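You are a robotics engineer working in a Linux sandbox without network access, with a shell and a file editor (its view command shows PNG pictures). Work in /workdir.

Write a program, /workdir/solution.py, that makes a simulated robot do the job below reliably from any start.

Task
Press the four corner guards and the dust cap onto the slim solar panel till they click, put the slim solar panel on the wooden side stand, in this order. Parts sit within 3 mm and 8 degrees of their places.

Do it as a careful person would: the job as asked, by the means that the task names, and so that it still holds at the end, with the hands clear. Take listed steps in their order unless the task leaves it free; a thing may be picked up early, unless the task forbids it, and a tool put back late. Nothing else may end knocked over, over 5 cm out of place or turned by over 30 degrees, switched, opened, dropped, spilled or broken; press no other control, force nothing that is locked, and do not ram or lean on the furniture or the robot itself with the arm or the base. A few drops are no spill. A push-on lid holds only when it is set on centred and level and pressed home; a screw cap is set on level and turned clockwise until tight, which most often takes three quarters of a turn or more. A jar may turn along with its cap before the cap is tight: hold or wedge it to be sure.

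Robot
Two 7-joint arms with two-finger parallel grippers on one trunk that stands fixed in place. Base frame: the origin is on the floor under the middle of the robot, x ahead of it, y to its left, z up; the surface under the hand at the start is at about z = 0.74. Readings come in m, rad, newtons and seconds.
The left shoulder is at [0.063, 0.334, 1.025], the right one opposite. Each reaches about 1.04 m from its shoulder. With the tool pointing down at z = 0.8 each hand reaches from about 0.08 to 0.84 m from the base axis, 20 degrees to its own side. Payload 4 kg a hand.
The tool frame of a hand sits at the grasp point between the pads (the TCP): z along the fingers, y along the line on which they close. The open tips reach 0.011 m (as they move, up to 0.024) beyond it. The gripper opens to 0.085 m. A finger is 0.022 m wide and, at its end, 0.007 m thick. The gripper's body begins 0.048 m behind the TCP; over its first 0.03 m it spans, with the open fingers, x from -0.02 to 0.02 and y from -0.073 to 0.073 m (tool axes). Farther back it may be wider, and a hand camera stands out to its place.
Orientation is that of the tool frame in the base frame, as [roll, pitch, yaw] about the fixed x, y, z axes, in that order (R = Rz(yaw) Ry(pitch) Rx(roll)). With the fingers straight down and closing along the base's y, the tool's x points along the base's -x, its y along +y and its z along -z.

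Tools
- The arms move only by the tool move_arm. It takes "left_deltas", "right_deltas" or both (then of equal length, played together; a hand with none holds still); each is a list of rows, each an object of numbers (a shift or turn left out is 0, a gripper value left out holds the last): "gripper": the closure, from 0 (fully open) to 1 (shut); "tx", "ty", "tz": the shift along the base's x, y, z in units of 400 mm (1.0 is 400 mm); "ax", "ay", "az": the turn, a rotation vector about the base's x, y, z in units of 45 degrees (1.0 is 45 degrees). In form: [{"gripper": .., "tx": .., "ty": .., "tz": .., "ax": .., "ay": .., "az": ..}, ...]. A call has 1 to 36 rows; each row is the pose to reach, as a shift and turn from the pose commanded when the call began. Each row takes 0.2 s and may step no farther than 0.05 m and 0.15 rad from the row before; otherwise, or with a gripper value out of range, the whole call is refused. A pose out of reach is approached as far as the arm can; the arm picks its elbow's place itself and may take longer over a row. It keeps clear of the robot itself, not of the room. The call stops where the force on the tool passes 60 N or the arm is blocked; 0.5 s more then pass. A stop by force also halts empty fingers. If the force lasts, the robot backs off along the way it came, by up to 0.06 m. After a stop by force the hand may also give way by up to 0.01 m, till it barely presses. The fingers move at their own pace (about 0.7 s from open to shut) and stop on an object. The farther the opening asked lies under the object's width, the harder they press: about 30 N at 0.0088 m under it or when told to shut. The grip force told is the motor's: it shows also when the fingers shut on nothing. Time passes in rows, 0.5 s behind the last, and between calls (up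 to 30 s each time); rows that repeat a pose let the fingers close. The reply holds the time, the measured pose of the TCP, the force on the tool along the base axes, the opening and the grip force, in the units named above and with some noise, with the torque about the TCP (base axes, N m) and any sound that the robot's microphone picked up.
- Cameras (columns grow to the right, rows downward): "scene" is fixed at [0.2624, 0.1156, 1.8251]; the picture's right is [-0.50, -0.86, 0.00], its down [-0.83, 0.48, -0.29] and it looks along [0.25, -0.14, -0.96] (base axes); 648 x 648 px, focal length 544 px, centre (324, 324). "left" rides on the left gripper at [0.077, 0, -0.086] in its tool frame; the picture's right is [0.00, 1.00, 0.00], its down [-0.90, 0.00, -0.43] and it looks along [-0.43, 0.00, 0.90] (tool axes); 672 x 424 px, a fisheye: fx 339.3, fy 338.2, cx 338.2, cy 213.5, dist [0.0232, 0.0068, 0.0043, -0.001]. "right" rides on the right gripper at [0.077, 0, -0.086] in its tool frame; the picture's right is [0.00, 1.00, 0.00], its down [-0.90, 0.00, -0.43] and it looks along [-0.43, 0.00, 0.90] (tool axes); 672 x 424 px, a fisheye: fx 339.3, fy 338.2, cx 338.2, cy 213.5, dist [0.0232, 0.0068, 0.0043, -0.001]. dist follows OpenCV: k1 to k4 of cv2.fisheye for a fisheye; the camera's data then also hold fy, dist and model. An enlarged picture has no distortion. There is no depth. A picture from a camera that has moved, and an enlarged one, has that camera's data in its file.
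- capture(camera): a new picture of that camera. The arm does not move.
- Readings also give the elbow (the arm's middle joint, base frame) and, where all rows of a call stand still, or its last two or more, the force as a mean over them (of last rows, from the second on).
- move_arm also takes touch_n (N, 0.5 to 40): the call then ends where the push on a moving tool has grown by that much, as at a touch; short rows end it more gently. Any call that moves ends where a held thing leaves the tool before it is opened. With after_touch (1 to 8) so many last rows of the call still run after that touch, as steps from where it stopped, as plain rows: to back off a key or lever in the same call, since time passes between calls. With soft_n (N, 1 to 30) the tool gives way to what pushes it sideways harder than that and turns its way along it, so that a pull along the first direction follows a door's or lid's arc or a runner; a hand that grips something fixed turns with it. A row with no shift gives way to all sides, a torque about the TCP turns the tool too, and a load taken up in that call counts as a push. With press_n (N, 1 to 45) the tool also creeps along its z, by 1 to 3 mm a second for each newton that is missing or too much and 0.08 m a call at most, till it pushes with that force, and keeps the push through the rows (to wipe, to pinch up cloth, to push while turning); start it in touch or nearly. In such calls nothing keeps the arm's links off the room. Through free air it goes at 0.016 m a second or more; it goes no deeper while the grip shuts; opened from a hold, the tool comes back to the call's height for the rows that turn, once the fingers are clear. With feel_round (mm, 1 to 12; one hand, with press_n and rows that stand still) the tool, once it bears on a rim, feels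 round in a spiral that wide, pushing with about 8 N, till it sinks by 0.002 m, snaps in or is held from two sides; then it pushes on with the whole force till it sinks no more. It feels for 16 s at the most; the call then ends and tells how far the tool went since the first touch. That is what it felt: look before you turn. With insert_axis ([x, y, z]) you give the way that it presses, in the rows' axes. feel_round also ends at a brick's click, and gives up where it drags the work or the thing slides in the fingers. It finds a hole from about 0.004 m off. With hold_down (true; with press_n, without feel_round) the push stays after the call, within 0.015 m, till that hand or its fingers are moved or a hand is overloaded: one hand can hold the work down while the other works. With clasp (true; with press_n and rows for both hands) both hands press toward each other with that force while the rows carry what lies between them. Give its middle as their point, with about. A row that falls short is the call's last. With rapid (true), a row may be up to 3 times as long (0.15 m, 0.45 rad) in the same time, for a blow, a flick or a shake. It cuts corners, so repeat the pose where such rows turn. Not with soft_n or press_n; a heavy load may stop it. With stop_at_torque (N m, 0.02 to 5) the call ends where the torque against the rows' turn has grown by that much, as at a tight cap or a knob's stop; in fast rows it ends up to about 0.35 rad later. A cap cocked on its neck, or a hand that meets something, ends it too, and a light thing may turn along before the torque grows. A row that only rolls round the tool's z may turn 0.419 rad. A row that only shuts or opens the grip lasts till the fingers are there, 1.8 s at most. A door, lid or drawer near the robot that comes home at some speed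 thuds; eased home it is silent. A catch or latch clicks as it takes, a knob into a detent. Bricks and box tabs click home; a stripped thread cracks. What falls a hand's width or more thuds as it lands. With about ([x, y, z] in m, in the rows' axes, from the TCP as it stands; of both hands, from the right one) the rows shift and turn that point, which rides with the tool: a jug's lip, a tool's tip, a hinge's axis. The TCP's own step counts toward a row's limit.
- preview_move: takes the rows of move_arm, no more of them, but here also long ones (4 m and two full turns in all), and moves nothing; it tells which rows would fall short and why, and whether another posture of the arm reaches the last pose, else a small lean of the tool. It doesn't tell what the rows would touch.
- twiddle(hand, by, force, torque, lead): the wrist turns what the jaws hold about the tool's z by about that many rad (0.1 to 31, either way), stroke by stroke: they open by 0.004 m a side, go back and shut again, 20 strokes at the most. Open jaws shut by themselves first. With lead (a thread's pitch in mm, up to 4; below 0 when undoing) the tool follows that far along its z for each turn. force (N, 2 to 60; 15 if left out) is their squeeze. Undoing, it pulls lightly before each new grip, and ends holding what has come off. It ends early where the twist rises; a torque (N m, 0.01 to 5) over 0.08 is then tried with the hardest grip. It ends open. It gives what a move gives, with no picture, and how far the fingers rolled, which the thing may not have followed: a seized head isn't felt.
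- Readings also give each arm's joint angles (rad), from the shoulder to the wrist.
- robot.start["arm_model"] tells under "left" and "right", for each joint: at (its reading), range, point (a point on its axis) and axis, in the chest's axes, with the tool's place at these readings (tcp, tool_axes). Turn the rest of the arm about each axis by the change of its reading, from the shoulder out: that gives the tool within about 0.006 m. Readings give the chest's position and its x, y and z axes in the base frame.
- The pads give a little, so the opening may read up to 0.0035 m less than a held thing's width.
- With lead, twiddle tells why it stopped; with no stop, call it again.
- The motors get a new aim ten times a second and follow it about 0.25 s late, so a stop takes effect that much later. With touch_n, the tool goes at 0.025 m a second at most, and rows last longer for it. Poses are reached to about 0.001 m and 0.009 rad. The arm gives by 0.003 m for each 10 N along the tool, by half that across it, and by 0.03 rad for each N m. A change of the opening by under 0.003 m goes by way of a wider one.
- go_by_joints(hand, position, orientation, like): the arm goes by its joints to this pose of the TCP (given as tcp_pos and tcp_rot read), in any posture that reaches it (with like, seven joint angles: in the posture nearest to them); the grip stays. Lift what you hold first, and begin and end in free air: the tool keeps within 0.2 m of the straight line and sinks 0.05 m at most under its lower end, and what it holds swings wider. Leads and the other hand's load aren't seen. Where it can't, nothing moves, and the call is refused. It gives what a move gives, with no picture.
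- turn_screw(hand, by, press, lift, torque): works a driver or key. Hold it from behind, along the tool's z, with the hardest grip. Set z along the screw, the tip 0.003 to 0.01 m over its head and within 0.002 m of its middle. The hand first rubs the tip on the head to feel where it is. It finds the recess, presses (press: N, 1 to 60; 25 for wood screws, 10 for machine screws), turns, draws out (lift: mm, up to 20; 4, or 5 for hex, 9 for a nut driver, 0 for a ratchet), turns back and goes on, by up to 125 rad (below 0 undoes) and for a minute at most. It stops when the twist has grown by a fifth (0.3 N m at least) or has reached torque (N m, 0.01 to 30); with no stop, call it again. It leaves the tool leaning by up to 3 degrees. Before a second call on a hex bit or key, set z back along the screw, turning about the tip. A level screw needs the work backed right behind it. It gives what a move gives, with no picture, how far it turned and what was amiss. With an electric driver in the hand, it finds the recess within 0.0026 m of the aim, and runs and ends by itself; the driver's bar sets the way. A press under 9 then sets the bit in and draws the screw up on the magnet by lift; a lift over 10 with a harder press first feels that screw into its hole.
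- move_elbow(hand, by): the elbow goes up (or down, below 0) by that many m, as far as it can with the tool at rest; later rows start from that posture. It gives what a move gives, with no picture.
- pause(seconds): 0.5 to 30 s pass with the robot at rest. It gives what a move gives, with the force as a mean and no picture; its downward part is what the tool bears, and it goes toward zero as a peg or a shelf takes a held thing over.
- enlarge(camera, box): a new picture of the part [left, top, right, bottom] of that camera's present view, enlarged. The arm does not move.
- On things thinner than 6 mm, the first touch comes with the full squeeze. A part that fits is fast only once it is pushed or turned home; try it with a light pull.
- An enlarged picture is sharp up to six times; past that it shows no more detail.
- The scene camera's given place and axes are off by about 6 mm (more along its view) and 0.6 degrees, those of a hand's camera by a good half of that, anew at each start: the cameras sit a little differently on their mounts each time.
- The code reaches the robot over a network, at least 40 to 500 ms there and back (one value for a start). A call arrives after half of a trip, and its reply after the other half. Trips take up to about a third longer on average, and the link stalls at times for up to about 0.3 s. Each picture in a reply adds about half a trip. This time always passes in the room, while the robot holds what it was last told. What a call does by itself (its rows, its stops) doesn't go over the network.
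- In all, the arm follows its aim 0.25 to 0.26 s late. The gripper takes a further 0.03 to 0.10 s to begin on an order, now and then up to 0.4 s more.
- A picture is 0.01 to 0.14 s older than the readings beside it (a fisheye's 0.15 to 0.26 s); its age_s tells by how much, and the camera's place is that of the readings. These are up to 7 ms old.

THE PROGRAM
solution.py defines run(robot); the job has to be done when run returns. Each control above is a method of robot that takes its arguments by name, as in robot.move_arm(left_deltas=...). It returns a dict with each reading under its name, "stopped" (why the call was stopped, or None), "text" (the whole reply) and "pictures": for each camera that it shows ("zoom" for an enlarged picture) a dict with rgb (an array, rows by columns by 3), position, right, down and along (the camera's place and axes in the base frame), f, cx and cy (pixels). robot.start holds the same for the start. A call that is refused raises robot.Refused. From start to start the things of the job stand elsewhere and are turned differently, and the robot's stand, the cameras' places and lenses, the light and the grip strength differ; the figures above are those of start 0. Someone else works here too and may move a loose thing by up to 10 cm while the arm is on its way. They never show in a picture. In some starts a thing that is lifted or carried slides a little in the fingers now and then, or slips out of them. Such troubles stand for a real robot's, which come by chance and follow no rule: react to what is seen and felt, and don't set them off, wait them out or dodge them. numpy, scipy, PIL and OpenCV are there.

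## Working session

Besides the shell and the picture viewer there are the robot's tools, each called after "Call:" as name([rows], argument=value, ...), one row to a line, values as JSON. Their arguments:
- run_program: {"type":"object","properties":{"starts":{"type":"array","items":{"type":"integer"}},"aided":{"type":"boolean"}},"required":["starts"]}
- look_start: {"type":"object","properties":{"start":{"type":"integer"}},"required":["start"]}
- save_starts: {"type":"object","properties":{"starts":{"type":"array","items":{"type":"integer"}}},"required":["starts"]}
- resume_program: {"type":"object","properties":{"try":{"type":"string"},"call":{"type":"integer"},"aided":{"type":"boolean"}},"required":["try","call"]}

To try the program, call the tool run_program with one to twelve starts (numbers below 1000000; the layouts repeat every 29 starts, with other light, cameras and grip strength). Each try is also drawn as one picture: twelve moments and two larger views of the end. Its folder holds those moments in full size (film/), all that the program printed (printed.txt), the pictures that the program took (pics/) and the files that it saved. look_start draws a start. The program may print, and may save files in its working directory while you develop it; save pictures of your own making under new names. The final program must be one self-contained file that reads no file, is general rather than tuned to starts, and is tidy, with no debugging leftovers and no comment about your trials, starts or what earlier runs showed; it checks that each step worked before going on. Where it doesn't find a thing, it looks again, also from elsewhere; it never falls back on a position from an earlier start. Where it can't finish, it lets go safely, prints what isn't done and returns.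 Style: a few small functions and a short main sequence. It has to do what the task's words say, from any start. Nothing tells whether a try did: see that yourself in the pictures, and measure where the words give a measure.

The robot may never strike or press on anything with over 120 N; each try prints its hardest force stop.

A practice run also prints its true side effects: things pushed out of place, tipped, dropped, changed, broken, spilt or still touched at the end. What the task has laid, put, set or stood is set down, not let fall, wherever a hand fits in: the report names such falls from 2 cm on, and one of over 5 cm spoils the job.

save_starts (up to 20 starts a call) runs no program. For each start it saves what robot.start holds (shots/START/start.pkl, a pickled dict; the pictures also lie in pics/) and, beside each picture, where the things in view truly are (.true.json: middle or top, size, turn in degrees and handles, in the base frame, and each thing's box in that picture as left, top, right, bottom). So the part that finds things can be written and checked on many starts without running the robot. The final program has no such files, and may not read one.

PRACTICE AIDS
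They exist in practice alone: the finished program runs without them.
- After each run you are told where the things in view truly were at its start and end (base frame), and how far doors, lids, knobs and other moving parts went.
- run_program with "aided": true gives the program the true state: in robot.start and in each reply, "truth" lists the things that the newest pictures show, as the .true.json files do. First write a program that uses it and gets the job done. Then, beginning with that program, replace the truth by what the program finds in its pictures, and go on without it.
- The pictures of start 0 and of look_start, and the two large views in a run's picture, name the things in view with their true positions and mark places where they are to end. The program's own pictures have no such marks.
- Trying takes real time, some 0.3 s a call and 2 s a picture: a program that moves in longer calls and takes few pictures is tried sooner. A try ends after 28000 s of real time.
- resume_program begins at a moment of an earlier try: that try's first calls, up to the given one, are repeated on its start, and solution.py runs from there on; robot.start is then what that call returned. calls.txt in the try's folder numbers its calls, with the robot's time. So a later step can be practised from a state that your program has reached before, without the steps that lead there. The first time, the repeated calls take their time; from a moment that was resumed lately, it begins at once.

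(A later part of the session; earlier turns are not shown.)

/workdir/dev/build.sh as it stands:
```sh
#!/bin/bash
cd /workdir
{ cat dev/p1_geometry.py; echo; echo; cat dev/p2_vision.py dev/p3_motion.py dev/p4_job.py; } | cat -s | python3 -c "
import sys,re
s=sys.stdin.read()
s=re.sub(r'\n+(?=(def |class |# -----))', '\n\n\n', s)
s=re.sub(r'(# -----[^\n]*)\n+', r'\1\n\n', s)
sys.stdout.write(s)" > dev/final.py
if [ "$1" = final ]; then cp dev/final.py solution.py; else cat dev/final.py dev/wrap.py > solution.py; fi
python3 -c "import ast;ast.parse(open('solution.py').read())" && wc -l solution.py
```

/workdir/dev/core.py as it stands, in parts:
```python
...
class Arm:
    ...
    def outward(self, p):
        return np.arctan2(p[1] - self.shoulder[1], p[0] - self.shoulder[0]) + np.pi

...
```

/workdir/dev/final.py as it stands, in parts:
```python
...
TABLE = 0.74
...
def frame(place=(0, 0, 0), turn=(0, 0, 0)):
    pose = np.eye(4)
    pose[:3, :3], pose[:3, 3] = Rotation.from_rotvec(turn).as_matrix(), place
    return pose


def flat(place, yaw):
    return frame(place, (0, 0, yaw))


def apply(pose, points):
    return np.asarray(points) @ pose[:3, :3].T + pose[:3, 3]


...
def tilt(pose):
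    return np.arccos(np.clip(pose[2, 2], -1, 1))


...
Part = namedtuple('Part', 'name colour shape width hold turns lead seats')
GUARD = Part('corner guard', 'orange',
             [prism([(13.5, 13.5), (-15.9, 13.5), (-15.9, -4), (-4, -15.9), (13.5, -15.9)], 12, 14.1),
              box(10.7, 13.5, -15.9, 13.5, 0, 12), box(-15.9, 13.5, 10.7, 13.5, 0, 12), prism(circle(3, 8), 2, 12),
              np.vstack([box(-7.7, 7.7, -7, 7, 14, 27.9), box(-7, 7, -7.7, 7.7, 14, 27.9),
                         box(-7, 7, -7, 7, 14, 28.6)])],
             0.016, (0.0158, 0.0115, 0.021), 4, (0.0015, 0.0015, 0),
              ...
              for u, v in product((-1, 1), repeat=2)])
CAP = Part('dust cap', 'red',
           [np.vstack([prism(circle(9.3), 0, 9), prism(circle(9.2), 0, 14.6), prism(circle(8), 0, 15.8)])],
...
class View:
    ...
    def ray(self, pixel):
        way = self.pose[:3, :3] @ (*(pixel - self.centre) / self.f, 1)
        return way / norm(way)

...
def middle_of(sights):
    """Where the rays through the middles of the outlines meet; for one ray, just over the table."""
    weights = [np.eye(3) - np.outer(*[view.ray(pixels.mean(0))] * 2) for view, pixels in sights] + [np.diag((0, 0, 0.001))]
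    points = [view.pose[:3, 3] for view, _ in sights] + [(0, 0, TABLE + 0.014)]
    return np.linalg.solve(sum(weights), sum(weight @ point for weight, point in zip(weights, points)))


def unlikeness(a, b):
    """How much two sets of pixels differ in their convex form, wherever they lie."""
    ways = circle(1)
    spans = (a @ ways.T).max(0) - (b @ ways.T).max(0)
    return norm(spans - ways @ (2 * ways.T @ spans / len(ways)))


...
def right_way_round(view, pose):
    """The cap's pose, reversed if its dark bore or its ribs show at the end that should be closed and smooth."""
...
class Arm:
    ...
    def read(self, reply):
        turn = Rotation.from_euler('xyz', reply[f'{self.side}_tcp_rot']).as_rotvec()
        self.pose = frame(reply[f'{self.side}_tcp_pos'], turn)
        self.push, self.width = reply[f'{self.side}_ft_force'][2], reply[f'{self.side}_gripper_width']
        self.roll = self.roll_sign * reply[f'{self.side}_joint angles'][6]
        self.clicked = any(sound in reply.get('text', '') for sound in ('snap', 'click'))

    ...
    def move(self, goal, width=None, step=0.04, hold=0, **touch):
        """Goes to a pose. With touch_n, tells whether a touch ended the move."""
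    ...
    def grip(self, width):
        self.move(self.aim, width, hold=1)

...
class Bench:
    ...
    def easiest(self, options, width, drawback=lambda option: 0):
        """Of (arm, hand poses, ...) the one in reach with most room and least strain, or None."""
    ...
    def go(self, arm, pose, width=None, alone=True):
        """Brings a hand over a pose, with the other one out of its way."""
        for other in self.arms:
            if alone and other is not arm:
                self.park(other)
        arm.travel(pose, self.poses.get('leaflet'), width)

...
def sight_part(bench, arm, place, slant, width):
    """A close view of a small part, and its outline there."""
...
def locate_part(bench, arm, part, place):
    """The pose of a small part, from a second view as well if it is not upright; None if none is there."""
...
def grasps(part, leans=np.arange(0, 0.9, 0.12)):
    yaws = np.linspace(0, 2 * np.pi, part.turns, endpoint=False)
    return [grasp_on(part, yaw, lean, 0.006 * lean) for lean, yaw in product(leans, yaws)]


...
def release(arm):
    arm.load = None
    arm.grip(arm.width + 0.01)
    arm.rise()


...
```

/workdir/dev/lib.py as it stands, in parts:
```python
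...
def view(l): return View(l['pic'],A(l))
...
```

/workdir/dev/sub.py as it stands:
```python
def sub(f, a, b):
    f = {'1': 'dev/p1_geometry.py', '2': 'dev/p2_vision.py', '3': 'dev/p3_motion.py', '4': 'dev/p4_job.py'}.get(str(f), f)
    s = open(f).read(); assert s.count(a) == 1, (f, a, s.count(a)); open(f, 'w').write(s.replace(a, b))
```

```bash
cd /workdir && cat dev/p4_job.py; cat dev/wrap.py
```

```text
# ---------------------------------------------------------------- the workplace

class Bench:
    """What is known of the table, and how far the job has come."""

    def __init__(self, robot):
        self.arms = [Arm(robot, side) for side in ('left', 'right')]
        self.mounted, self.loose, self.views, self.blocked = [], [], [], []
        self.poses, self.panel = {}, None

    def survey(self, attempt):
        """Finds everything from high above. At each attempt these and the later views are taken from other places."""
        self.views, aside = [], ((0, 0), (-0.05, -0.04), (0.03, 0.06))[attempt % 3]
        for arm in self.arms:
            arm.sway = 2.5 * aside[1]
        for x, y, z, yaw, width in ((0.5, 0.22, 1.15, 0, 0.085), (0.52, 0.3, 1.12, -np.pi / 2, 0.005)):
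            for arm in sorted(self.arms, key=lambda a: a.aim[2, 3]):
                self.go(arm, hand_pose((x + aside[0], (y + aside[1]) * arm.sign, z), yaw * arm.sign), width, alone=False)
            self.views += [arm.look() for arm in self.arms]
        for thing in (STAND, FIXTURE):
            self.poses[thing.name] = find_furniture(self.views, thing, (0.55, 0, SHELF), 0.55)
        x, y = self.poses['fixture'][:2, 3]
        self.poses['leaflet'] = find_furniture(self.views, LEAFLET, (x + 0.25, y, TABLE), 0.35, 0.6)
        self.panel, score = max((find_pattern(self.views, PANEL_PATTERN, (x, y, z + THICKNESS), 0.5)
                                 for z in (TABLE, SHELF)), key=lambda found: found[1])
        if score < 0.45:
            raise Retry('the panel is not in sight')
        hidden = self.fixed_pieces(LEAFLET, STAND)
        self.loose = [(part, place) for part in (GUARD, CAP) for place in find_blobs(self.views, part, (x, y), hidden)]

    def free_seats(self, part):
        return [seat for seat in part.seats if not any(seat is taken for _, taken in self.mounted)]

    def next_part(self):
        return next(filter(self.free_seats, (GUARD, CAP)), None)

    def free_spot(self):
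        """A bare place on the mat that both arms reach."""
        middle = np.array([0.45, 0, TABLE])
        points, colours = colour_map(self.views, middle, 0.25, 0.005)
        bare = np.all([among(colours, 'green'), *(norm(points - place, axis=2) > 0.025 for _, place in self.loose)], 0)
        room = 0.005 * cv2.distanceTransform(bare.astype(np.uint8), cv2.DIST_L2, 3)
        return points.reshape(-1, 3)[np.argmax(np.minimum(room, 0.06) - 0.1 * norm(points - middle, axis=2))]

    def furniture(self, *things):
        return [piece for thing in things for piece in placed(self.poses[thing.name], thing.shape)]

    def fixed_pieces(self, *things):
        """Convex pieces of this furniture and of the mounted parts."""
        return self.furniture(*things) + [p for part, seat in self.mounted for p in placed(self.panel @ seat, part.shape)]

    def pieces(self, *things):
        """The same, and the room round the loose parts."""
        return self.fixed_pieces(*things) + [place + LOOSE_ROOM for _, place in self.loose]

    def easiest(self, options, width, drawback=lambda option: 0):
        """Of (arm, hand poses, ...) the one in reach with most room and least strain, or None."""
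        obstacles = [ConvexHull(piece) for piece in self.pieces(LEAFLET, FIXTURE, STAND) + placed(self.panel, PANEL.shape)]
        scales = np.r_[0.012, np.full(len(obstacles) - 1, 0.003)]

        def cost(option):
            arm, poses = option[:2]
            total = drawback(option) + 0.1 * np.ptp([arm.roll_at(pose) for pose in poses])
            for pose in poses:
                hand = [ConvexHull(piece) for piece in placed(pose, gripper_shape(width) + WRIST_SHAPE)]
                room = np.array([min(separation(piece, other) for piece in hand) for other in obstacles])
                total += 10 * np.exp(-room / scales).sum() + 3 * norm(yaw_and_lean(pose)[1])
                total += (arm.roll_at(pose) / 2.4) ** 8 + (0.33 / arm.stretch(pose)) ** 6
                total += 10 * sum(np.less(gap(pose, other), (0.01, 0.15)).all() for other in self.blocked)
            return total

        return min((o for o in options if all(o[0].reaches(raised(p, 0.04)) for p in o[1])), key=cost, default=None)

    def go(self, arm, pose, width=None, alone=True):
        """Brings a hand over a pose, with the other one out of its way."""
        for other in self.arms:
            if alone and other is not arm:
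                self.park(other)
        arm.travel(pose, self.poses.get('leaflet'), width)

    def park(self, arm):
        place = np.array([0.42, 0.45 * arm.sign, 1.08])
        if norm(arm.aim[:3, 3] - place) > 0.01:
            self.go(arm, hand_pose(place, arm.easy_yaw(place) + np.clip(arm.roll, -2, 2)), alone=False)


# ---------------------------------------------------------------- looking closely

def view_from_side(bench, arm, pose, size, turn=0, distance=0.27, slant=-0.2):
    """A view of the panel or a support; with no turn, its length lies across the picture."""
    place, across = pose[:3, 3], heading(pose) + np.pi / 2
    yaw = arm.easy_yaw(place) + wrap(2 * (across - arm.easy_yaw(place))) / 2 + turn
    bench.go(arm, arm.viewpoint(place, yaw, distance, slant), 0.085)
    return arm.look(apply(pose, box(-size[0], size[0], -size[1], size[1], 0, 0)))


def inspect_panel(bench, arm):
    """Measures where the panel lies, and makes sure that each part that has clicked in is seen in its seat."""
    view = view_from_side(bench, arm, bench.panel, (165, 50))
    bench.panel = resting(find_panel(view, bench.panel), bench.furniture(FIXTURE, STAND))
    bare = among(view.colours(), 'green pale dark blue')
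    for part, seat in bench.mounted:
        shown = bare[view.covered(placed(bench.panel @ seat, part.shape), 0)]
        if shown.sum() > 0.7 * len(shown):
            bench.mounted = [entry for entry in bench.mounted if entry[1] is not seat]
            raise Retry(f'a {part.name} is not in its seat')


def calibrate(bench, arm):
    """Finds how the camera sits on its mount, from three views of the panel on the fixture."""
    views, poses, turn = [], [], np.copysign(np.pi / 2, arm.roll)
    for stance in ((turn, 0.25, -0.6), (0, 0.22, -0.2), (-turn, 0.25, -0.6)):
        views.append(view_from_side(bench, arm, bench.panel, (155, 40), *stance))
        poses.append(find_panel(views[-1], bench.panel))
    arm.correction, bench.panel = camera_correction(views, poses)
    arm.calibrated = True


def sight_part(bench, arm, place, slant, width):
    """A close view of a small part, and its outline there."""
    middle = place + (0, 0, 0.014)
    poses = [arm.viewpoint(middle, arm.easy_yaw(place) + roll, 0.19, slant) for roll in (0, -0.8, 0.8, -1.6, 1.6)]
    choice = bench.easiest([(arm, [pose]) for pose in poses], width)
    bench.go(arm, choice[1][0] if choice else poses[0], width)
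    view = arm.look(middle + box(-50, 50, -50, 50, 0, 0))
    return view, outline(view, middle, bench.pieces(STAND))


def locate_part(bench, arm, part, place):
    """The pose of a small part, from a second view as well if it is not upright; None if none is there."""
    sights = []
    for slant, width, find in ((-0.2, 0.04, find_upright), (-0.6, 0.085, find_tumbled)):
        sights.append(sight_part(bench, arm, place, slant, width))
        if len(sights[-1][1]) < 30:
            return None
        pose, error = find(sights, part)
        if error < 0.45:
            return right_way_round(sights[0][0], pose) if part is CAP else pose


def locate_panel_end(bench, arm, seat, hand):
    """Measures the panel anew at the end where a seat is, with the hand turned as it will be there."""
    end = bench.panel @ frame((np.copysign(0.1, seat[0, 3]), 0, 0))
    bench.go(arm, arm.viewpoint(end[:3, 3], yaw_and_lean(hand)[0], 0.17))
    view = arm.look(apply(end, box(-70, 70, -40, 40, 0, 0)))
    pose, amiss = fit_panel(view, bench.panel, (20, 20, 0, 0, 0, 3), (4, 2, 1))
    if amiss > 0.45 or gap(pose, bench.panel)[0] > 0.008:
        raise Retry('the panel has moved')
    bench.panel = pose


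def check_grasp(bench, arm):
    """Measures how far the small part has slid in the fingers, where its outline is clear enough."""
    part, grasp = arm.load
    if not arm.holds(part):
        raise Retry(f'the {part.name} is no longer in the fingers')
    middle = apply(arm.pose @ inv(grasp), (0, 0, 0.012))
    view = arm.look(middle + box(-25, 25, -25, 25, -20, 20))
    pixels = outline(view, middle, bench.pieces(STAND))
    if len(pixels) > 30:
        freedom = abs(grasp[:3, :3]) @ (2 if part is GUARD else 0.3, 0.3, 3)
        pose, error = fit_part([(view, pixels)], part, view.tool @ inv(grasp), (*freedom, 0, 0, 0))
        if error < 0.5:
            arm.load = part, inv(pose) @ view.tool


# ---------------------------------------------------------------- handling

def grasp_on(part, yaw, lean, depth):
    """The hand's pose on a part, its fingertips depth beyond the axis. A positive lean raises the camera."""
    tips = (-depth * np.sign(lean), 0, np.dot(part.hold, (1, np.sin(abs(lean)), max(0, -np.cos(lean)))))
    return flat((0, 0, 0), yaw) @ hand_pose(tips, 0) @ frame(turn=(0, lean, 0)) @ frame((0, 0, -tip_reach(part.width)))


def grasps(part, leans=np.arange(0, 0.9, 0.12)):
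    yaws = np.linspace(0, 2 * np.pi, part.turns, endpoint=False)
    return [grasp_on(part, yaw, lean, 0.006 * lean) for lean, yaw in product(leans, yaws)]


def tipped_grasps(part, pose):
    """Grasps that close level and across the axis of a tipped part, as deep as the table and its own body allow."""
    def clear(grasp):
        hand = placed(grasp, gripper_shape(part.width) + WRIST_SHAPE)
        return bottom(pose, hand) > bottom(pose, part.shape) + 0.0015 and all(
            separation(ConvexHull(a), ConvexHull(b)) > 0.001 for a, b in product(hand, part.shape[:-1]))

    sides = [np.arctan2(pose[2, 1], pose[2, 0])] if tilt(pose) < 3 else np.arange(8) * np.pi / 4
    rows = ((grasp_on(part, side + np.pi * (lean < 0), lean, depth * MM) for depth in (6, 4, 2, 0, -2))
            for side, lean in product(sides, np.arange(-2.6, 2.7, 0.2)))
    return [grasp for row in rows for grasp in islice(filter(clear, row), 1)]


def most_upright(grasp):
    """The turn that a part so held keeps when it is set down, as the hand can lean only so far."""
    lean = np.arctan2(grasp[2, 0], -grasp[2, 2])
    return frame(turn=grasp[:3, 1] * (np.clip(lean, *LEANS) - lean))


def opening(part):
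    return part.width + (0.018 if part is PANEL else 0.012)


def pick(bench, arm, part, pose, grasp):
    way = (pose @ grasp)[:3, 2] * 0.022
    bench.go(arm, frame(-way) @ pose @ grasp, opening(part))
    arm.settle(frame(-way) @ pose @ grasp)
    if arm.shift(way, step=0.005, touch_n=5):
        bench.blocked.append(pose @ grasp)
        raise Retry(f'the fingers met something on their way to the {part.name}')
    arm.grip(0)
    if not arm.holds(part):
        raise Retry(f'the fingers missed the {part.name}')
    arm.load = part, grasp @ frame((inv(pose @ grasp) @ arm.pose)[:3, 3] * (1, 0, 1))
    arm.rise()


def release(arm):
    arm.load = None
    arm.grip(arm.width + 0.01)
    arm.rise()


def set_down(bench, arm, pose):
    """Lowers the load to a pose till it bears on something, and lets go."""
    goal = pose @ arm.load[1]
    bench.go(arm, goal)
    arm.settle(raised(goal, 0.014))
    arm.shift((0, 0, -0.02), step=0.003, touch_n=5)
    release(arm)


def set_aside(bench, arm):
    """Stands the held small part on a bare place."""
    spot, (part, grasp) = bench.free_spot(), arm.load
    stance = raised(most_upright(grasp), -bottom(most_upright(grasp), part.shape))
    poses = [flat(spot, yaw) @ stance for yaw in np.arange(12) * np.pi / 6]
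    plan = bench.easiest([(arm, [pose @ grasp], pose) for pose in poses], opening(part),
                         lambda option: 0.2 * abs(arm.roll_at(option[1][0])))
    if plan is None:
        raise Retry('no bare place is in reach')
    set_down(bench, arm, plan[2])
    bench.loose.append((part, spot))


def press(bench, arm, seat):
    """Slides the held part up to its seat and pushes it down; tells whether it clicked."""
    arm.move(raised(bench.panel @ seat @ arm.load[1], 0.026), step=0.02, hold=2)
    check_grasp(bench, arm)
    part, grasp = arm.load
    home = bench.panel @ seat @ grasp
    arm.settle(frame((bench.panel @ seat)[:3, :3] @ part.lead) @ raised(home, 0.015))
    arm.shift((0, 0, -0.004))
    arm.settle(raised(home, 0.011))
    for _ in range(15):
        if arm.clicked:
            break
        if arm.push > (4.5 if arm.pose[2, 3] > home[2, 3] + 0.005 else 18):
            arm.feel()
            break
        arm.shift((0, 0, -0.0015))
    if arm.clicked:
        arm.shift((0, 0, -0.002))
        return True
    arm.rise()
    return False


def let_go(bench):
    """Puts down what the hands still hold, and takes them clear."""
    for arm in bench.arms:
        part = arm.load[0] if arm.load and arm.holds(arm.load[0]) else None
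        if part is PANEL:
            arm.shift((0, 0, -0.06), step=0.003, touch_n=5)
        elif part:
            set_aside(bench, arm)
        release(arm)


# ---------------------------------------------------------------- the steps of the job

def plan_carry(bench, arms, support):
    goals = [raised(support, THICKNESS) @ flat((0, 0, 0), yaw) for yaw in (0, np.pi)]
    plan = bench.easiest([(arm, [bench.panel @ grasp, goal @ grasp], grasp, goal)
                          for arm, grasp, goal in product(arms, grasps(PANEL), goals)], opening(PANEL))
    if plan is None:
        raise Retry('the panel is out of reach')
    return plan


def bring_panel(bench, thing):
    """Lays the panel in the middle of the fixture or the stand, unless it is seen to lie there."""
    support = bench.poses[thing.name]
    arm = plan_carry(bench, bench.arms, support)[0]
    for _ in range(4):
        support = find_furniture([view_from_side(bench, arm, support, (230, 110))], thing, support[:3, 3], 0.11)
        bench.poses[thing.name] = support
        inspect_panel(bench, arm)
        ends = apply(inv(raised(support, THICKNESS)) @ bench.panel, [(-0.13, 0, 0), (0.13, 0, 0)])
        if (abs(abs(ends) - (0.13, 0, 0)) < (0.007, 0.009, 0.003)).all():
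            return
        _, _, grasp, goal = plan_carry(bench, [arm], support)
        pick(bench, arm, PANEL, bench.panel, grasp)
        set_down(bench, arm, goal)
        bench.panel = goal
    raise Retry(f'the panel does not come to rest on the {thing.name}')


def stand_anew(bench, part, pose):
    """Stands a small part that has tipped over, or is hard to reach, where either hand can take it."""
    ways = grasps(part) if tilt(pose) < 0.1 else tipped_grasps(part, pose)
    plan = bench.easiest([(arm, [pose @ grasp], grasp) for arm, grasp in product(bench.arms, ways)], opening(part),
                         lambda option: 7 * tilt(most_upright(option[2])))
    if plan is None:
        raise Retry(f'the {part.name} is out of reach')
    pick(bench, plan[0], part, pose, plan[2])
    set_aside(bench, plan[0])


def choose_job(bench, part):
    """The leftmost loose part's place, the arm for it, and the leftmost seat in that arm's reach, if any."""
    places = [place for kind, place in bench.loose if kind is part]
    if not places:
        raise Retry(f'no loose {part.name} is in sight')
    place = max(places, key=lambda p: p[1])
    arms = sorted(bench.arms, key=lambda arm: norm(arm.shoulder - place))
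    for seat, arm in product(sorted(bench.free_seats(part), key=lambda s: -(bench.panel @ s)[1, 3]), arms):
        if all(arm.reaches(raised(p @ grasps(part)[0], 0.05)) for p in (frame(place), bench.panel @ seat)):
            return place, arm, seat
    return place, arms[0], None


def mount_next(bench, part):
    """Presses one loose part into a free seat, or else stands it where that can be done."""
    place, arm, seat = choose_job(bench, part)
    bench.loose = [entry for entry in bench.loose if entry[1] is not place]
    pose = locate_part(bench, arm, part, place)
    if pose is None:
        return
    plan = seat is not None and tilt(pose) < 0.1 and bench.easiest(
        [(arm, [pose @ grasp, bench.panel @ seat @ flat((0, 0, 0), yaw) @ grasp], grasp, yaw)
         for grasp in grasps(part, [0]) for yaw in ([0] if part is GUARD else np.arange(4) * np.pi / 2)], opening(part))
    if not plan:
        return stand_anew(bench, part, pose)
    _, (_, hand), grasp, yaw = plan
    pick(bench, arm, part, pose, grasp)
    for _ in range(3):
        locate_panel_end(bench, arm, seat, hand)
        if press(bench, arm, seat @ flat((0, 0, 0), yaw)):
            bench.mounted.append((part, seat))
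            return release(arm)
    raise Retry(f'the {part.name} does not click in')


def assemble(bench):
    """Lays the panel on the fixture and presses on the guards, then the cap."""
    bring_panel(bench, FIXTURE)
    for arm in sorted(bench.arms, key=lambda a: a.aim[2, 3]):
        if not arm.calibrated:
            calibrate(bench, arm)
    for _ in range(ATTEMPTS):
        mount_next(bench, bench.next_part())
        if not bench.next_part():
            return
    raise Retry('the parts do not all go on')


def run(robot):
    bench = Bench(robot)
    for attempt in range(ATTEMPTS):
        try:
            let_go(bench)
            bench.survey(attempt)
            if bench.next_part():
                assemble(bench)
            bring_panel(bench, STAND)
            print('Done: all five parts have clicked in, and the panel lies on the stand.')
            break
        except (Retry, robot.Refused) as trouble:
            print(f'Looking again: {trouble}.')
    else:
        print(f'Not done: {len(bench.free_seats(GUARD))} corner guards and {len(bench.free_seats(CAP))} dust caps',
              'are still to be pressed on, and the panel is not seen to lie on the stand.')
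    with suppress(Retry, robot.Refused):
        let_go(bench)
        for arm in bench.arms:
            bench.park(arm)


# ======== development wrapper
import pickle, traceback, time
np.set_printoptions(suppress=True, linewidth=200)
LOG, TRACE, NOW = [], [], [0.0]
def _show(T):
    if T is None: return 'None'
    return f"{(T[:3,3]*1000).round(1)}{np.degrees(Rotation.from_matrix(T[:3,:3]).as_euler('xyz')).round(1)}"
def note(*a, loud=False):
    s = f'{NOW[0]:.0f}s #{CALLS[0]} ' + ' '.join(map(str, a)); TRACE.append(s)
    if loud: print(s)
CALLS = [0]
class Proxy:
    def __init__(s, r): s.r = r; s.start = r.start; s.Refused = r.Refused
    def __getattr__(s, n):
        f = getattr(s.r, n)
        def g(**k):
            CALLS[0] += 1
            r = f(**k)
            NOW[0] = r.get('time_s', NOW[0])
            if n == 'move_arm':
                side = 'left' if 'left_deltas' in k else 'right'
                extra = [l[:150] for l in r['text'].split('\n') if not any(l.startswith(q) for q in ('left_', 'right_', 'chest', 'time')) and 'joints allow' not in l]
                note('   mv', side[0], len(k[side + '_deltas']), np.round(np.array(r[side + '_tcp_pos']) * 1000, 1), np.degrees(r[side + '_tcp_rot']).round(1), 'F', r[side + '_ft_force'], 'w', r[side + '_gripper_width'], r[side + '_grasp_force'], 'q', np.round(r[side + '_joint angles'], 1).tolist() if len(k[side + '_deltas']) > 5 else '', r['stopped'] or '', extra or '')
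            if 'truth' in r and n == 'enlarge': LAST[0] = r['truth']
            return r
        return g
LAST = [None]
_look = Arm.look
def look(self, points=None):
    v = _look(self, points)
    LOG.append(dict(tag=f'{len(LOG)} ' + ' '.join(f.name for f in traceback.extract_stack() if f.name in WATCH)[-22:], pic=dict(rgb=np.clip(v.rgb / self.balance, 0, 255).round().astype(np.uint8), f=v.f, cx=v.centre[0] + .5, cy=v.centre[1] + .5, position=v.given[:3, 3], right=v.given[:3, 0], down=v.given[:3, 1], along=v.given[:3, 2]), side=self.side, pose=self.pose, corr=self.correction, mount=self.mount, w=self.width, load=self.load and (self.load[0].name, self.load[1]), panel=BENCH[0].panel, parts=BENCH[0].pieces(STAND) if BENCH[0].panel is not None else [], truth=LAST[0], balance=self.balance))
    note('  look', len(LOG) - 1, 'f', round(v.f))
    return v
Arm.look = look
WATCH = 'survey calibrate locate_part locate_panel_end check_grasp bring_panel check_seat'.split()
BENCH = [None]
def _wrap(name, after):
    if name not in globals(): return
    f = globals()[name]
    def g(*a, **k):
        r = f(*a, **k); after(r, *a); return r
    globals()[name] = g
_wrap('find_panel', lambda r, *a: note('find_panel', _show(r)))
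_wrap('fit_panel', lambda r, *a: note(' fit_panel', _show(r[0]), round(r[1], 2)))
_wrap('find_pattern', lambda r, *a: len(a) < 6 and note(' pattern', _show(r[0]), round(float(r[1]), 2)))
for n in ('find_upright', 'find_tumbled'): _wrap(n, lambda r, s, p, n=n: note(n, p.name, _show(r[0]), round(r[1], 3), 'tilt', round(np.degrees(tilt(r[0]))), 'low', round(1000 * bottom(r[0], p.shape), 1)))
_wrap('fit_part', lambda r, s, p, q, f: abs(f[2] - 3) < .1 and note(' fit_part', ((inv(s[0][0].tool) @ (r[0] - q))[:3, 3] * 1000).round(1), round(r[1], 3), len(s[0][1])))
_wrap('set_aside', lambda r, b, a: note('set_aside', a.side, _show(a.pose)))
_feel = Arm.feel
def feel(self): _feel(self); note('feel', self.clicked, loud=True)
Arm.feel = feel
_wrap('camera_correction', lambda r, *a: note('correction', _show(r[0]), _show(r[1])))
_wrap('pick', lambda r, b, a, p, pose, g: note('picked', a.side, p.name, _show(pose), 'grasp', _show(g)))
_wrap('press', lambda r, b, a, s: note('press', a.load[0].name, r, loud=not r))
_survey = Bench.survey
def survey(self, *a):
    BENCH[0] = self; _survey(self, *a); note('survey', [(p.name[:3], (q[:2] * 1000).round().tolist()) for p, q in self.loose])
Bench.survey = survey
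_print = print
SAID, PATIENCE = [], 4
def print(*a, **k):
    s = ' '.join(map(str, a))
    if not s[:1].isdigit(): s = f'{NOW[0]:.0f}s #{CALLS[0]} pic{len(LOG) - 1} ' + s; TRACE.append('*** ' + s)
    _print(s[:230])
    if 'Looking again' in s and 'held thing' not in s:
        SAID.append(s.split('Looking again')[1][:40])
        if SAID.count(SAID[-1]) >= PATIENCE: raise KeyboardInterrupt
_run = run
def run(robot):
    try: _run(Proxy(robot))
    except KeyboardInterrupt: _print('aborted')
    except Exception: _print(traceback.format_exc()[-900:])
    finally:
        for l in LOG: l['pic']['rgb'] = cv2.imencode('.png', l['pic']['rgb'], [cv2.IMWRITE_PNG_COMPRESSION, 1])[1]
        pickle.dump(LOG, open('log.pkl', 'wb')); open('trace.txt', 'w').write('\n'.join(TRACE) + '\n')
```

```bash
cd /workdir && ls runs/023_start66 && cat runs/023_start66/printed.txt && grep -v '   mv' runs/023_start66/trace.txt | grep -v fit_panel | sed -n 1,140p | cut -c1-200; cat dev/mont.py dev/lib.py
```

```text
calls.txt
film
film.png
log.pkl
pics
printed.txt
solution.py
trace.txt
119s #66 pic15 Looking again: the left arm stopped short: stopped in row 11 (left hand): the held thing left the tool; the commanded pose is now the measured one.
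226s #112 pic26 Looking again: no loose corner guard is in sight.
286s #133 pic34 Looking again: no loose corner guard is in sight.
374s #153 pic42 Looking again: no loose corner guard is in sight.
455s #173 pic50 Looking again: no loose corner guard is in sight.
aborted
6s #5   look 0 f 324
6s #6   look 1 f 324
22s #9   look 2 f 324
22s #10   look 3 f 324
22s #10  pattern [ 567. -347.  764.][  0.   0. -90.] 0.98
22s #10  pattern [607.   0. 764.][  0.    0.  -91.1] 0.93
22s #10  pattern [ 764. -106.  740.][ 0.   0.  18.3] 0.95
22s #10  pattern [615.   5. 756.][  0.   0. -90.] 0.68
22s #10  pattern [607.   0. 780.][  0.   0. -90.] 0.7
22s #10 survey [('cor', [459.0, 214.0]), ('cor', [472.0, 110.0]), ('cor', [527.0, 239.0]), ('cor', [690.0, 251.0]), ('dus', [471.0, 51.0])]
34s #13   look 4 f 313
34s #13  pattern [607.  -8. 764.][  0.    0.  -91.1] 0.86
36s #15   look 5 f 491
36s #15 find_panel [607.6  -7.3 781.1][ -0.4  -0.5 -90.1]
40s #17   look 6 f 591
40s #17 find_panel [613.6  -1.  781.1][  0.1  -0.1 -90.2]
44s #19   look 7 f 426
44s #19 find_panel [607.8  -7.1 781.1][ -0.4  -0.4 -90.1]
48s #21   look 8 f 590
48s #21 find_panel [601.7  -1.6 781.9][ -0.1  -0.1 -90.1]
48s #21 correction [-5.6 -0.   1.2][ 0.1 -0.1 -0.2] [607.6  -1.2 780. ][  0.   0. -90.]
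56s #24   look 9 f 592
56s #24 find_panel [608.4  -3.8 782.8][ -0.4  -0.2 -89.8]
60s #26   look 10 f 426
60s #26 find_panel [609.8  -0.6 782.1][ -0.3  -0.7 -89.8]
64s #28   look 11 f 590
64s #28 find_panel [607.7   0.2 782.3][  0.4   0.2 -89.9]
64s #28 correction [3.5 0.6 2.7][-0.  -0.7  0.2] [608.   -1.7 780. ][  0.    0.  -90.3]
72s #31   look 12 f 788
72s #31 find_upright corner guard [683.6 251.6 740. ][  0.   0. -69.] 0.158 tilt 0 low 740.0
83s #36 picked left corner guard [683.6 251.6 740. ][  0.   0. -69.] grasp [-0.   0.  39.9][180.   0. 180.]
89s #38   look 13 f 789
91s #40   look 14 f 1361
91s #40  fit_part [ 0.5  0.4 -0.1] 0.073 170
103s #55 press corner guard True
107s #59   look 15 f 803
107s #59 find_upright corner guard [520.6 238.2 740. ][  0.    0.  164.4] 0.22 tilt 0 low 740.0
116s #65 picked left corner guard [520.6 238.2 740. ][  0.    0.  164.4] grasp [-0.   0.  39.9][180.   0. 180.]
*** 119s #66 pic15 Looking again: the left arm stopped short: stopped in row 11 (left hand): the held thing left the tool; the commanded pose is now the measured one.
129s #71   look 16 f 324
129s #72   look 17 f 324
145s #75   look 18 f 324
145s #76   look 19 f 324
145s #76  pattern [ 567. -347.  764.][  0.   0. -90.] 0.99
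145s #76  pattern [607.  -3. 764.][  0.    0.  -88.9] 0.93
145s #76  pattern [ 765. -106.  740.][ 0.   0.  18.3] 1.0
145s #76  pattern [616.   7. 756.][  0.    0.  -89.5] 0.76
145s #76  pattern [609.  -1. 780.][  0.    0.  -89.5] 0.82
145s #76 survey [('cor', [471.0, 212.0]), ('cor', [472.0, 103.0]), ('dus', [470.0, 44.0])]
159s #79   look 20 f 310
159s #79  pattern [607.   0. 764.][  0.    0.  -88.9] 0.85
161s #81   look 21 f 488
161s #81 find_panel [607.8  -0.3 780.4][ -0.5  -0.3 -90.1]
164s #83   look 22 f 823
164s #83 find_upright corner guard [482.7 216.8 740. ][ 0.   0.  39.6] 7.257 tilt 0 low 740.0
166s #85   look 23 f 934
166s #85 find_tumbled corner guard [489.2 221.1 781.8][-121.7   -1.7  129.9] 2.665 tilt 122 low 760.4
197s #87   look 24 f 933
197s #87 find_upright corner guard [473.1 102.  740. ][ 0.   0.  94.2] 0.168 tilt 0 low 740.0
208s #94 picked left corner guard [473.1 102.  740. ][ 0.   0.  94.2] grasp [ 0.  -0.  39.9][180.   0.  -0.]
211s #96   look 25 f 704
213s #98   look 26 f 1351
213s #98  fit_part [0.4 0.4 1. ] 0.124 157
223s #110 press corner guard True
*** 226s #112 pic26 Looking again: no loose corner guard is in sight.
243s #118   look 27 f 324
243s #119   look 28 f 324
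259s #122   look 29 f 324
259s #123   look 30 f 324
259s #123  pattern [ 568. -347.  764.][  0.   0. -90.] 0.99
259s #123  pattern [607.   0. 764.][  0.    0.  -88.9] 0.88
259s #123  pattern [ 765. -106.  740.][ 0.   0.  18.3] 1.0
259s #123  pattern [616.   5. 756.][  0.    0.  -90.6] 0.76
259s #123  pattern [607.  -2. 780.][  0.   0. -90.] 0.79
259s #123 survey [('cor', [472.0, 212.0]), ('dus', [471.0, 45.0])]
272s #126   look 31 f 306
272s #126  pattern [607.   0. 764.][  0.   0. -90.] 0.85
274s #128   look 32 f 485
274s #128 find_panel [607.4   0.5 779.7][ -0.4  -0.3 -90. ]
282s #131   look 33 f 995
282s #131 find_upright corner guard [483.2 214.  740. ][ 0.   0.  39.7] 7.489 tilt 0 low 740.0
286s #133   look 34 f 1063
286s #133 find_tumbled corner guard [480.2 211.5 783.6][-148.    36.3   -4.2] 4.668 tilt 133 low 756.9
*** 286s #133 pic34 Looking again: no loose corner guard is in sight.
329s #138   look 35 f 324
329s #139   look 36 f 324
345s #142   look 37 f 324
345s #143   look 38 f 324
345s #143  pattern [ 568. -347.  764.][  0.   0. -90.] 0.99
345s #143  pattern [605.  -2. 764.][  0.    0.  -91.1] 0.9
345s #143  pattern [ 765. -109.  740.][ 0.   0.  19.5] 0.93
345s #143  pattern [616.   3. 756.][  0.   0. -90.] 0.69
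345s #143  pattern [607.  -2. 780.][  0.    0.  -89.5] 0.71
345s #143 survey [('cor', [471.0, 212.0]), ('dus', [471.0, 44.0])]
358s #146   look 39 f 312
358s #146  pattern [607.   1. 764.][  0.   0. -90.] 0.85
360s #148   look 40 f 488
360s #148 find_panel [607.6   0.2 780.3][ -0.4  -0.3 -90. ]
369s #151   look 41 f 1040
369s #151 find_upright corner guard [483.5 216.8 740. ][ 0.   0.  39.4] 7.744 tilt 0 low 740.0
374s #153   look 42 f 909
374s #153 find_tumbled corner guard [470.5 225.8 768.4][ -90.8   40.5 -156.4] 5.027 tilt 91 low 749.2
*** 374s #153 pic42 Looking again: no loose corner guard is in sight.
410s #158   look 43 f 324
410s #159   look 44 f 324
426s #162   look 45 f 324
426s #163   look 46 f 324
426s #163  pattern [ 567. -347.  764.][  0.   0. -90.] 0.99
426s #163  pattern [607.   0. 764.][  0.   0. -90.] 0.88
426s #163  pattern [ 763. -102.  740.][ 0.   0.  18.3] 1.0
426s #163  pattern [617.   8. 756.][  0.   0. -90.] 0.78
426s #163  pattern [607.  -1. 780.][  0.    0.  -89.5] 0.82
426s #163 survey [('cor', [471.0, 212.0]), ('dus', [470.0, 43.0])]
438s #166   look 47 f 308
438s #166  pattern [607.   4. 764.][  0.   0. -90.] 0.84
440s #168   look 48 f 489
440s #168 find_panel [607.6   0.6 780.5][ -0.3  -0.3 -90. ]
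451s #171   look 49 f 1028
451s #171 find_upright corner guard [466.8 210.3 740. ][  0.    0.  106.6] 7.951 tilt 0 low 740.0
455s #173   look 50 f 1143
455s #173 find_tumbled corner guard [474.8 223.3 770.3][-109.6   16.2 -160.3] 3.792 tilt 109 low 749.8
*** 455s #173 pic50 Looking again: no loose corner guard is in sight.
exec(open('/workdir/dev/lib.py').read())
from PIL import Image, ImageDraw
cols,size,crop=int(sys.argv[1]),int(sys.argv[2]),float(sys.argv[3]); ims=[]; C={}
for a in sys.argv[4:]:
    run,idx=a.split(':'); L=C.setdefault(run,load(run))
    for i in idx.split(','):
        rgb=L[int(i)]['pic']['rgb']; h,w=rgb.shape[:2]; r=int(min(h,w)*crop/2); cx,cy=w//2,h//2
        if crop<1:
            f=rgb.astype(float); m=(excess(f,0,1)>.12)
            n,lab,st,ce=cv2.connectedComponentsWithStats(m.astype(np.uint8))
            c=[k for k in range(1,n) if st[k,4]>300]
            if c: k=min(c,key=lambda k:norm(ce[k]-(cx,cy))); cx,cy=np.clip(ce[k],r,(w-r,h-r)).astype(int)
        im=Image.fromarray(rgb[cy-r:cy+r,cx-r:cx+r]).resize((size,size),Image.LANCZOS)
        ImageDraw.Draw(im).text((3,3),f'{run[-2:]}:{i}',fill=(255,255,255)); ims.append(im)
m=Image.new('RGB',(size*cols,size*((len(ims)+cols-1)//cols)))
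for k,i in enumerate(ims): m.paste(i,(size*(k%cols),size*(k//cols)))
m.save('/workdir/v/a.png')
import sys,pickle,json,time,glob
exec(open('/workdir/dev/final.py').read())
np.set_printoptions(suppress=True,linewidth=200)
class A:
    def __init__(s,l): s.correction=l.get('corr',np.eye(4)); s.mount=l['mount']; s.width=l['w']; s.balance=l.get('balance',np.ones(3,np.float32))
PAL=np.array([(0,0,0),(0,140,0),(230,230,230),(70,70,70),(0,60,255),(200,170,100),(255,120,0),(255,0,60)],np.uint8)
def load(run):
    L=pickle.load(open(glob.glob(f'/workdir/runs/{run}/log.pkl')[0],'rb'))
    for l in L:
        if l['pic']['rgb'].ndim<3: l['pic']['rgb']=cv2.imdecode(l['pic']['rgb'],1)
    return L
def view(l): return View(l['pic'],A(l))
def tr(s):
    th={}
    for c in ['scene','left','right']:
        for t in json.load(open(f'/workdir/shots/{s%29}/pics/000_{c}.true.json'))['things']: th[(t['name'],tuple(t.get('centre',t.get('top'))))]=t
    return list(th.values())
def show(T):
    if T is None: return 'None'
    return f"{(T[:3,3]*1000).round(1)}{np.degrees(Rotation.from_matrix(T[:3,:3]).as_euler('xyz')).round(1)}"
```

```bash
cd /workdir && python3 dev/mont.py 3 420 1 023_start66:22,23,33,34,41,42
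```

```text
(no output)
```

View /workdir/v/a.png

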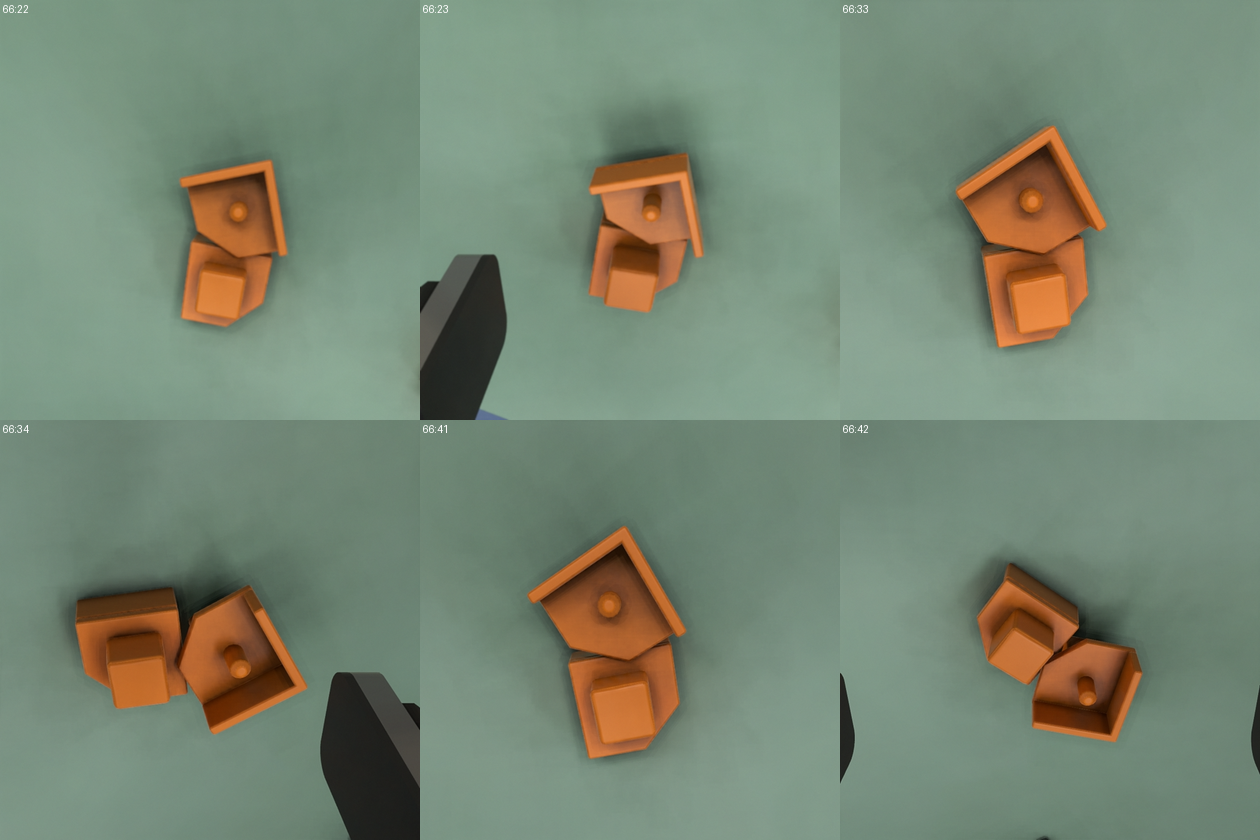

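```bash
cd /workdir && cp dev/final.py dev/good3.py && mkdir -p dev/bk3 && cp dev/p?_*.py dev/bk3/ && cat dev/sub.py && cat dev/drop2.py && python3 - <<'E'
exec(open('dev/sub.py').read())
sub(1, """CAP = Part('dust cap',""", """UPTURNED_GUARD = GUARD._replace(shape=[np.vstack(GUARD.shape)], width=0.0294, hold=(0.017, 0, 0))
CAP = Part('dust cap',""")
sub(2, '''def unlikeness(a, b):''', '''def ends_of(sights):
    """Level poses under the two ends of a long outline, with x pointing outward."""
    (view, pixels), height = sights[0], max(middle_of(sights)[2], TABLE + 0.014)
    rays, eye = np.array([view.ray(pixel) for pixel in pixels]), view.pose[:3, 3]
    points = eye + rays * (height - eye[2]) / rays[:, 2:]
    middle = points.mean(0)
    x, y, _ = np.linalg.svd(points - middle)[2][0]
    axes = [flat(middle - (0, 0, 0.014), np.arctan2(y, x) + turn) for turn in (0, np.pi)]
    return [axis @ frame((apply(inv(axis), points)[:, 0].max() - 0.011, 0, 0)) for axis in axes]


def unlikeness(a, b):''')
sub(4, '''    """The pose of a small part, from a second view as well if it is not upright; None if none is there."""
    sights = []
    for slant, width, find in ((-0.2, 0.04, find_upright), (-0.6, 0.085, find_tumbled)):
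        sights.append(sight_part(bench, arm, place, slant, width))
        if len(sights[-1][1]) < 30:
            return None
        pose, error = find(sights, part)
        if error < 0.45:
            return right_way_round(sights[0][0], pose) if part is CAP else pose
''', '''    """The pose of a small part, if one fits, and the outlines seen: from a second view as well if it is not upright."""
    sights = []
    for slant, width, find in ((-0.2, 0.04, find_upright), (-0.6, 0.085, find_tumbled)):
        sights.append(sight_part(bench, arm, place, slant, width))
        if len(sights[-1][1]) < 30:
            return None, []
        pose, error = find(sights, part)
        if error < 0.45:
            return right_way_round(sights[0][0], pose) if part is CAP else pose, sights
    return None, sights
''')
sub(4, '''    sides = [np.arctan2(pose[2, 1], pose[2, 0])] if tilt(pose) < 3 else np.arange(8) * np.pi / 4
''', '''    all_round = np.linspace(0, 2 * np.pi, part.turns, endpoint=False)
    sides = [np.arctan2(pose[2, 1], pose[2, 0])] if tilt(pose) < 3 else all_round
''')
sub(4, '''def press(bench, arm, seat):''', '''def pull_apart(bench, arm, ends):
    """Takes one end of a cluster of small parts, and draws it away from the other."""
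    plan = bench.easiest([(arm, [end @ frame((x, 0, 0)) @ grasp for x in (0, 0.035)], grasp)
                          for end, grasp in product(ends, grasps(CAP))], 0.06, lambda option: 30 * option[2][0, 1] ** 2)
    if plan:
        bench.go(arm, plan[1][0], 0.06)
        if not arm.move(plan[1][0], step=0.005, touch_n=5):
            arm.grip(0)
            arm.move(plan[1][1], step=0.005, touch_n=5)
        release(arm)


def press(bench, arm, seat):''')
sub(4, '''    ways = grasps(part) if tilt(pose) < 0.1''', '''    part = UPTURNED_GUARD if part is GUARD and tilt(pose) > 3 else part
    ways = grasps(part) if tilt(pose) < 0.1''')
sub(4, "for kind, place in bench.loose if kind is part]", "for kind, place in bench.loose if kind.name == part.name]")
sub(4, '''    pose = locate_part(bench, arm, part, place)
    if pose is None:
        return
''', '''    pose, sights = locate_part(bench, arm, part, place)
    if pose is None:
        return pull_apart(bench, arm, ends_of(sights) if sights else [])
''')
E
dev/build.sh; sed -n 60,75p runs/023_start66/calls.txt | cut -c1-150
```

```text
def sub(f, a, b):
    f = {'1': 'dev/p1_geometry.py', '2': 'dev/p2_vision.py', '3': 'dev/p3_motion.py', '4': 'dev/p4_job.py'}.get(str(f), f)
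    s = open(f).read(); assert s.count(a) == 1, (f, a, s.count(a)); open(f, 'w').write(s.replace(a, b))


# ======== practice harness: lets parts fall on purpose, then does the real job
RNG = np.random.default_rng(int(time.time()) % 1000)
_assemble, MESSED = assemble, []
_wrap('locate_part', lambda r, b, a, p, q: (r is None or tilt(r) > 0.1) and note('TILT', p.name, r is not None and (round(np.degrees(tilt(r))), (r[:3, 3] * 1000).round().tolist()), loud=True))
def drop(bench, arm, part, pose):
    grasp = bench.easiest([(arm, [pose @ g], g) for g in grasps(part)], opening(part))[2]
    pick(bench, arm, part, pose, grasp)
    spot = bench.free_spot() if part is CAP else pose[:3, 3]
    lean = np.array([1, -1]) * (spot - arm.shoulder)[1::-1] + 0.15 * RNG.normal(size=2); lean *= RNG.uniform(0.5, 0.8) / norm(lean)
    bench.go(arm, hand_pose(spot + (0, 0, 0.1), arm.easy_yaw(spot) + RNG.uniform(-1, 1), lean))
    arm.shift((0, 0, TABLE + 0.028 - bottom(arm.aim @ inv(arm.load[1]), part.shape)))
    arm.load = None; arm.grip(0.05); arm.move(arm.aim, hold=5)
    return spot
def assemble(bench):
    if MESSED: return _assemble(bench)
    MESSED.append(1)
    bring_panel(bench, FIXTURE)
    for arm in bench.arms: calibrate(bench, arm)
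    for k in range(9):
        entry = next(e for e in bench.loose if e[0] is CAP); bench.loose = [e for e in bench.loose if e is not entry]
        arm = min(bench.arms, key=lambda a: norm(a.shoulder - entry[1]))
        pose = locate_part(bench, arm, CAP, entry[1])
        if pose is None or tilt(pose) > 3: bench.loose.append(entry); break
        if tilt(pose) > 0.1: stand_anew(bench, CAP, pose); continue
        spot = drop(bench, arm, CAP, pose)
        bench.go(arm, hand_pose(spot + (0, 0, 0.3), arm.easy_yaw(spot)), 0.085)
        found = find_blobs([arm.look()], CAP, spot[:2], bench.furniture(STAND, LEAFLET), 0.2)
        if not found: raise Retry('harness lost it')
        bench.loose.append((CAP, found[0]))
    for entry in [e for e in bench.loose if e[0] is GUARD and e[1][0] > 0.47][:2]:
        bench.loose = [e for e in bench.loose if e is not entry]
        arm = min(bench.arms, key=lambda a: norm(a.shoulder - entry[1]))
        drop(bench, arm, GUARD, locate_part(bench, arm, GUARD, entry[1]))
    raise Retry('harness is done')
1152 solution.py
60 109.9 s move_arm
61 110.8 s move_arm
62 111.6 s move_arm
63 113.2 s move_arm
64 114.4 s move_arm
65 116.0 s move_arm
66 118.6 s move_arm
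67 119.8 s move_arm
68 120.8 s move_arm
69 124.2 s move_arm
70 129.0 s move_arm
71 129.1 s enlarge
72 129.2 s enlarge
73 137.1 s move_arm
74 145.0 s move_arm
75 145.0 s enlarge
```

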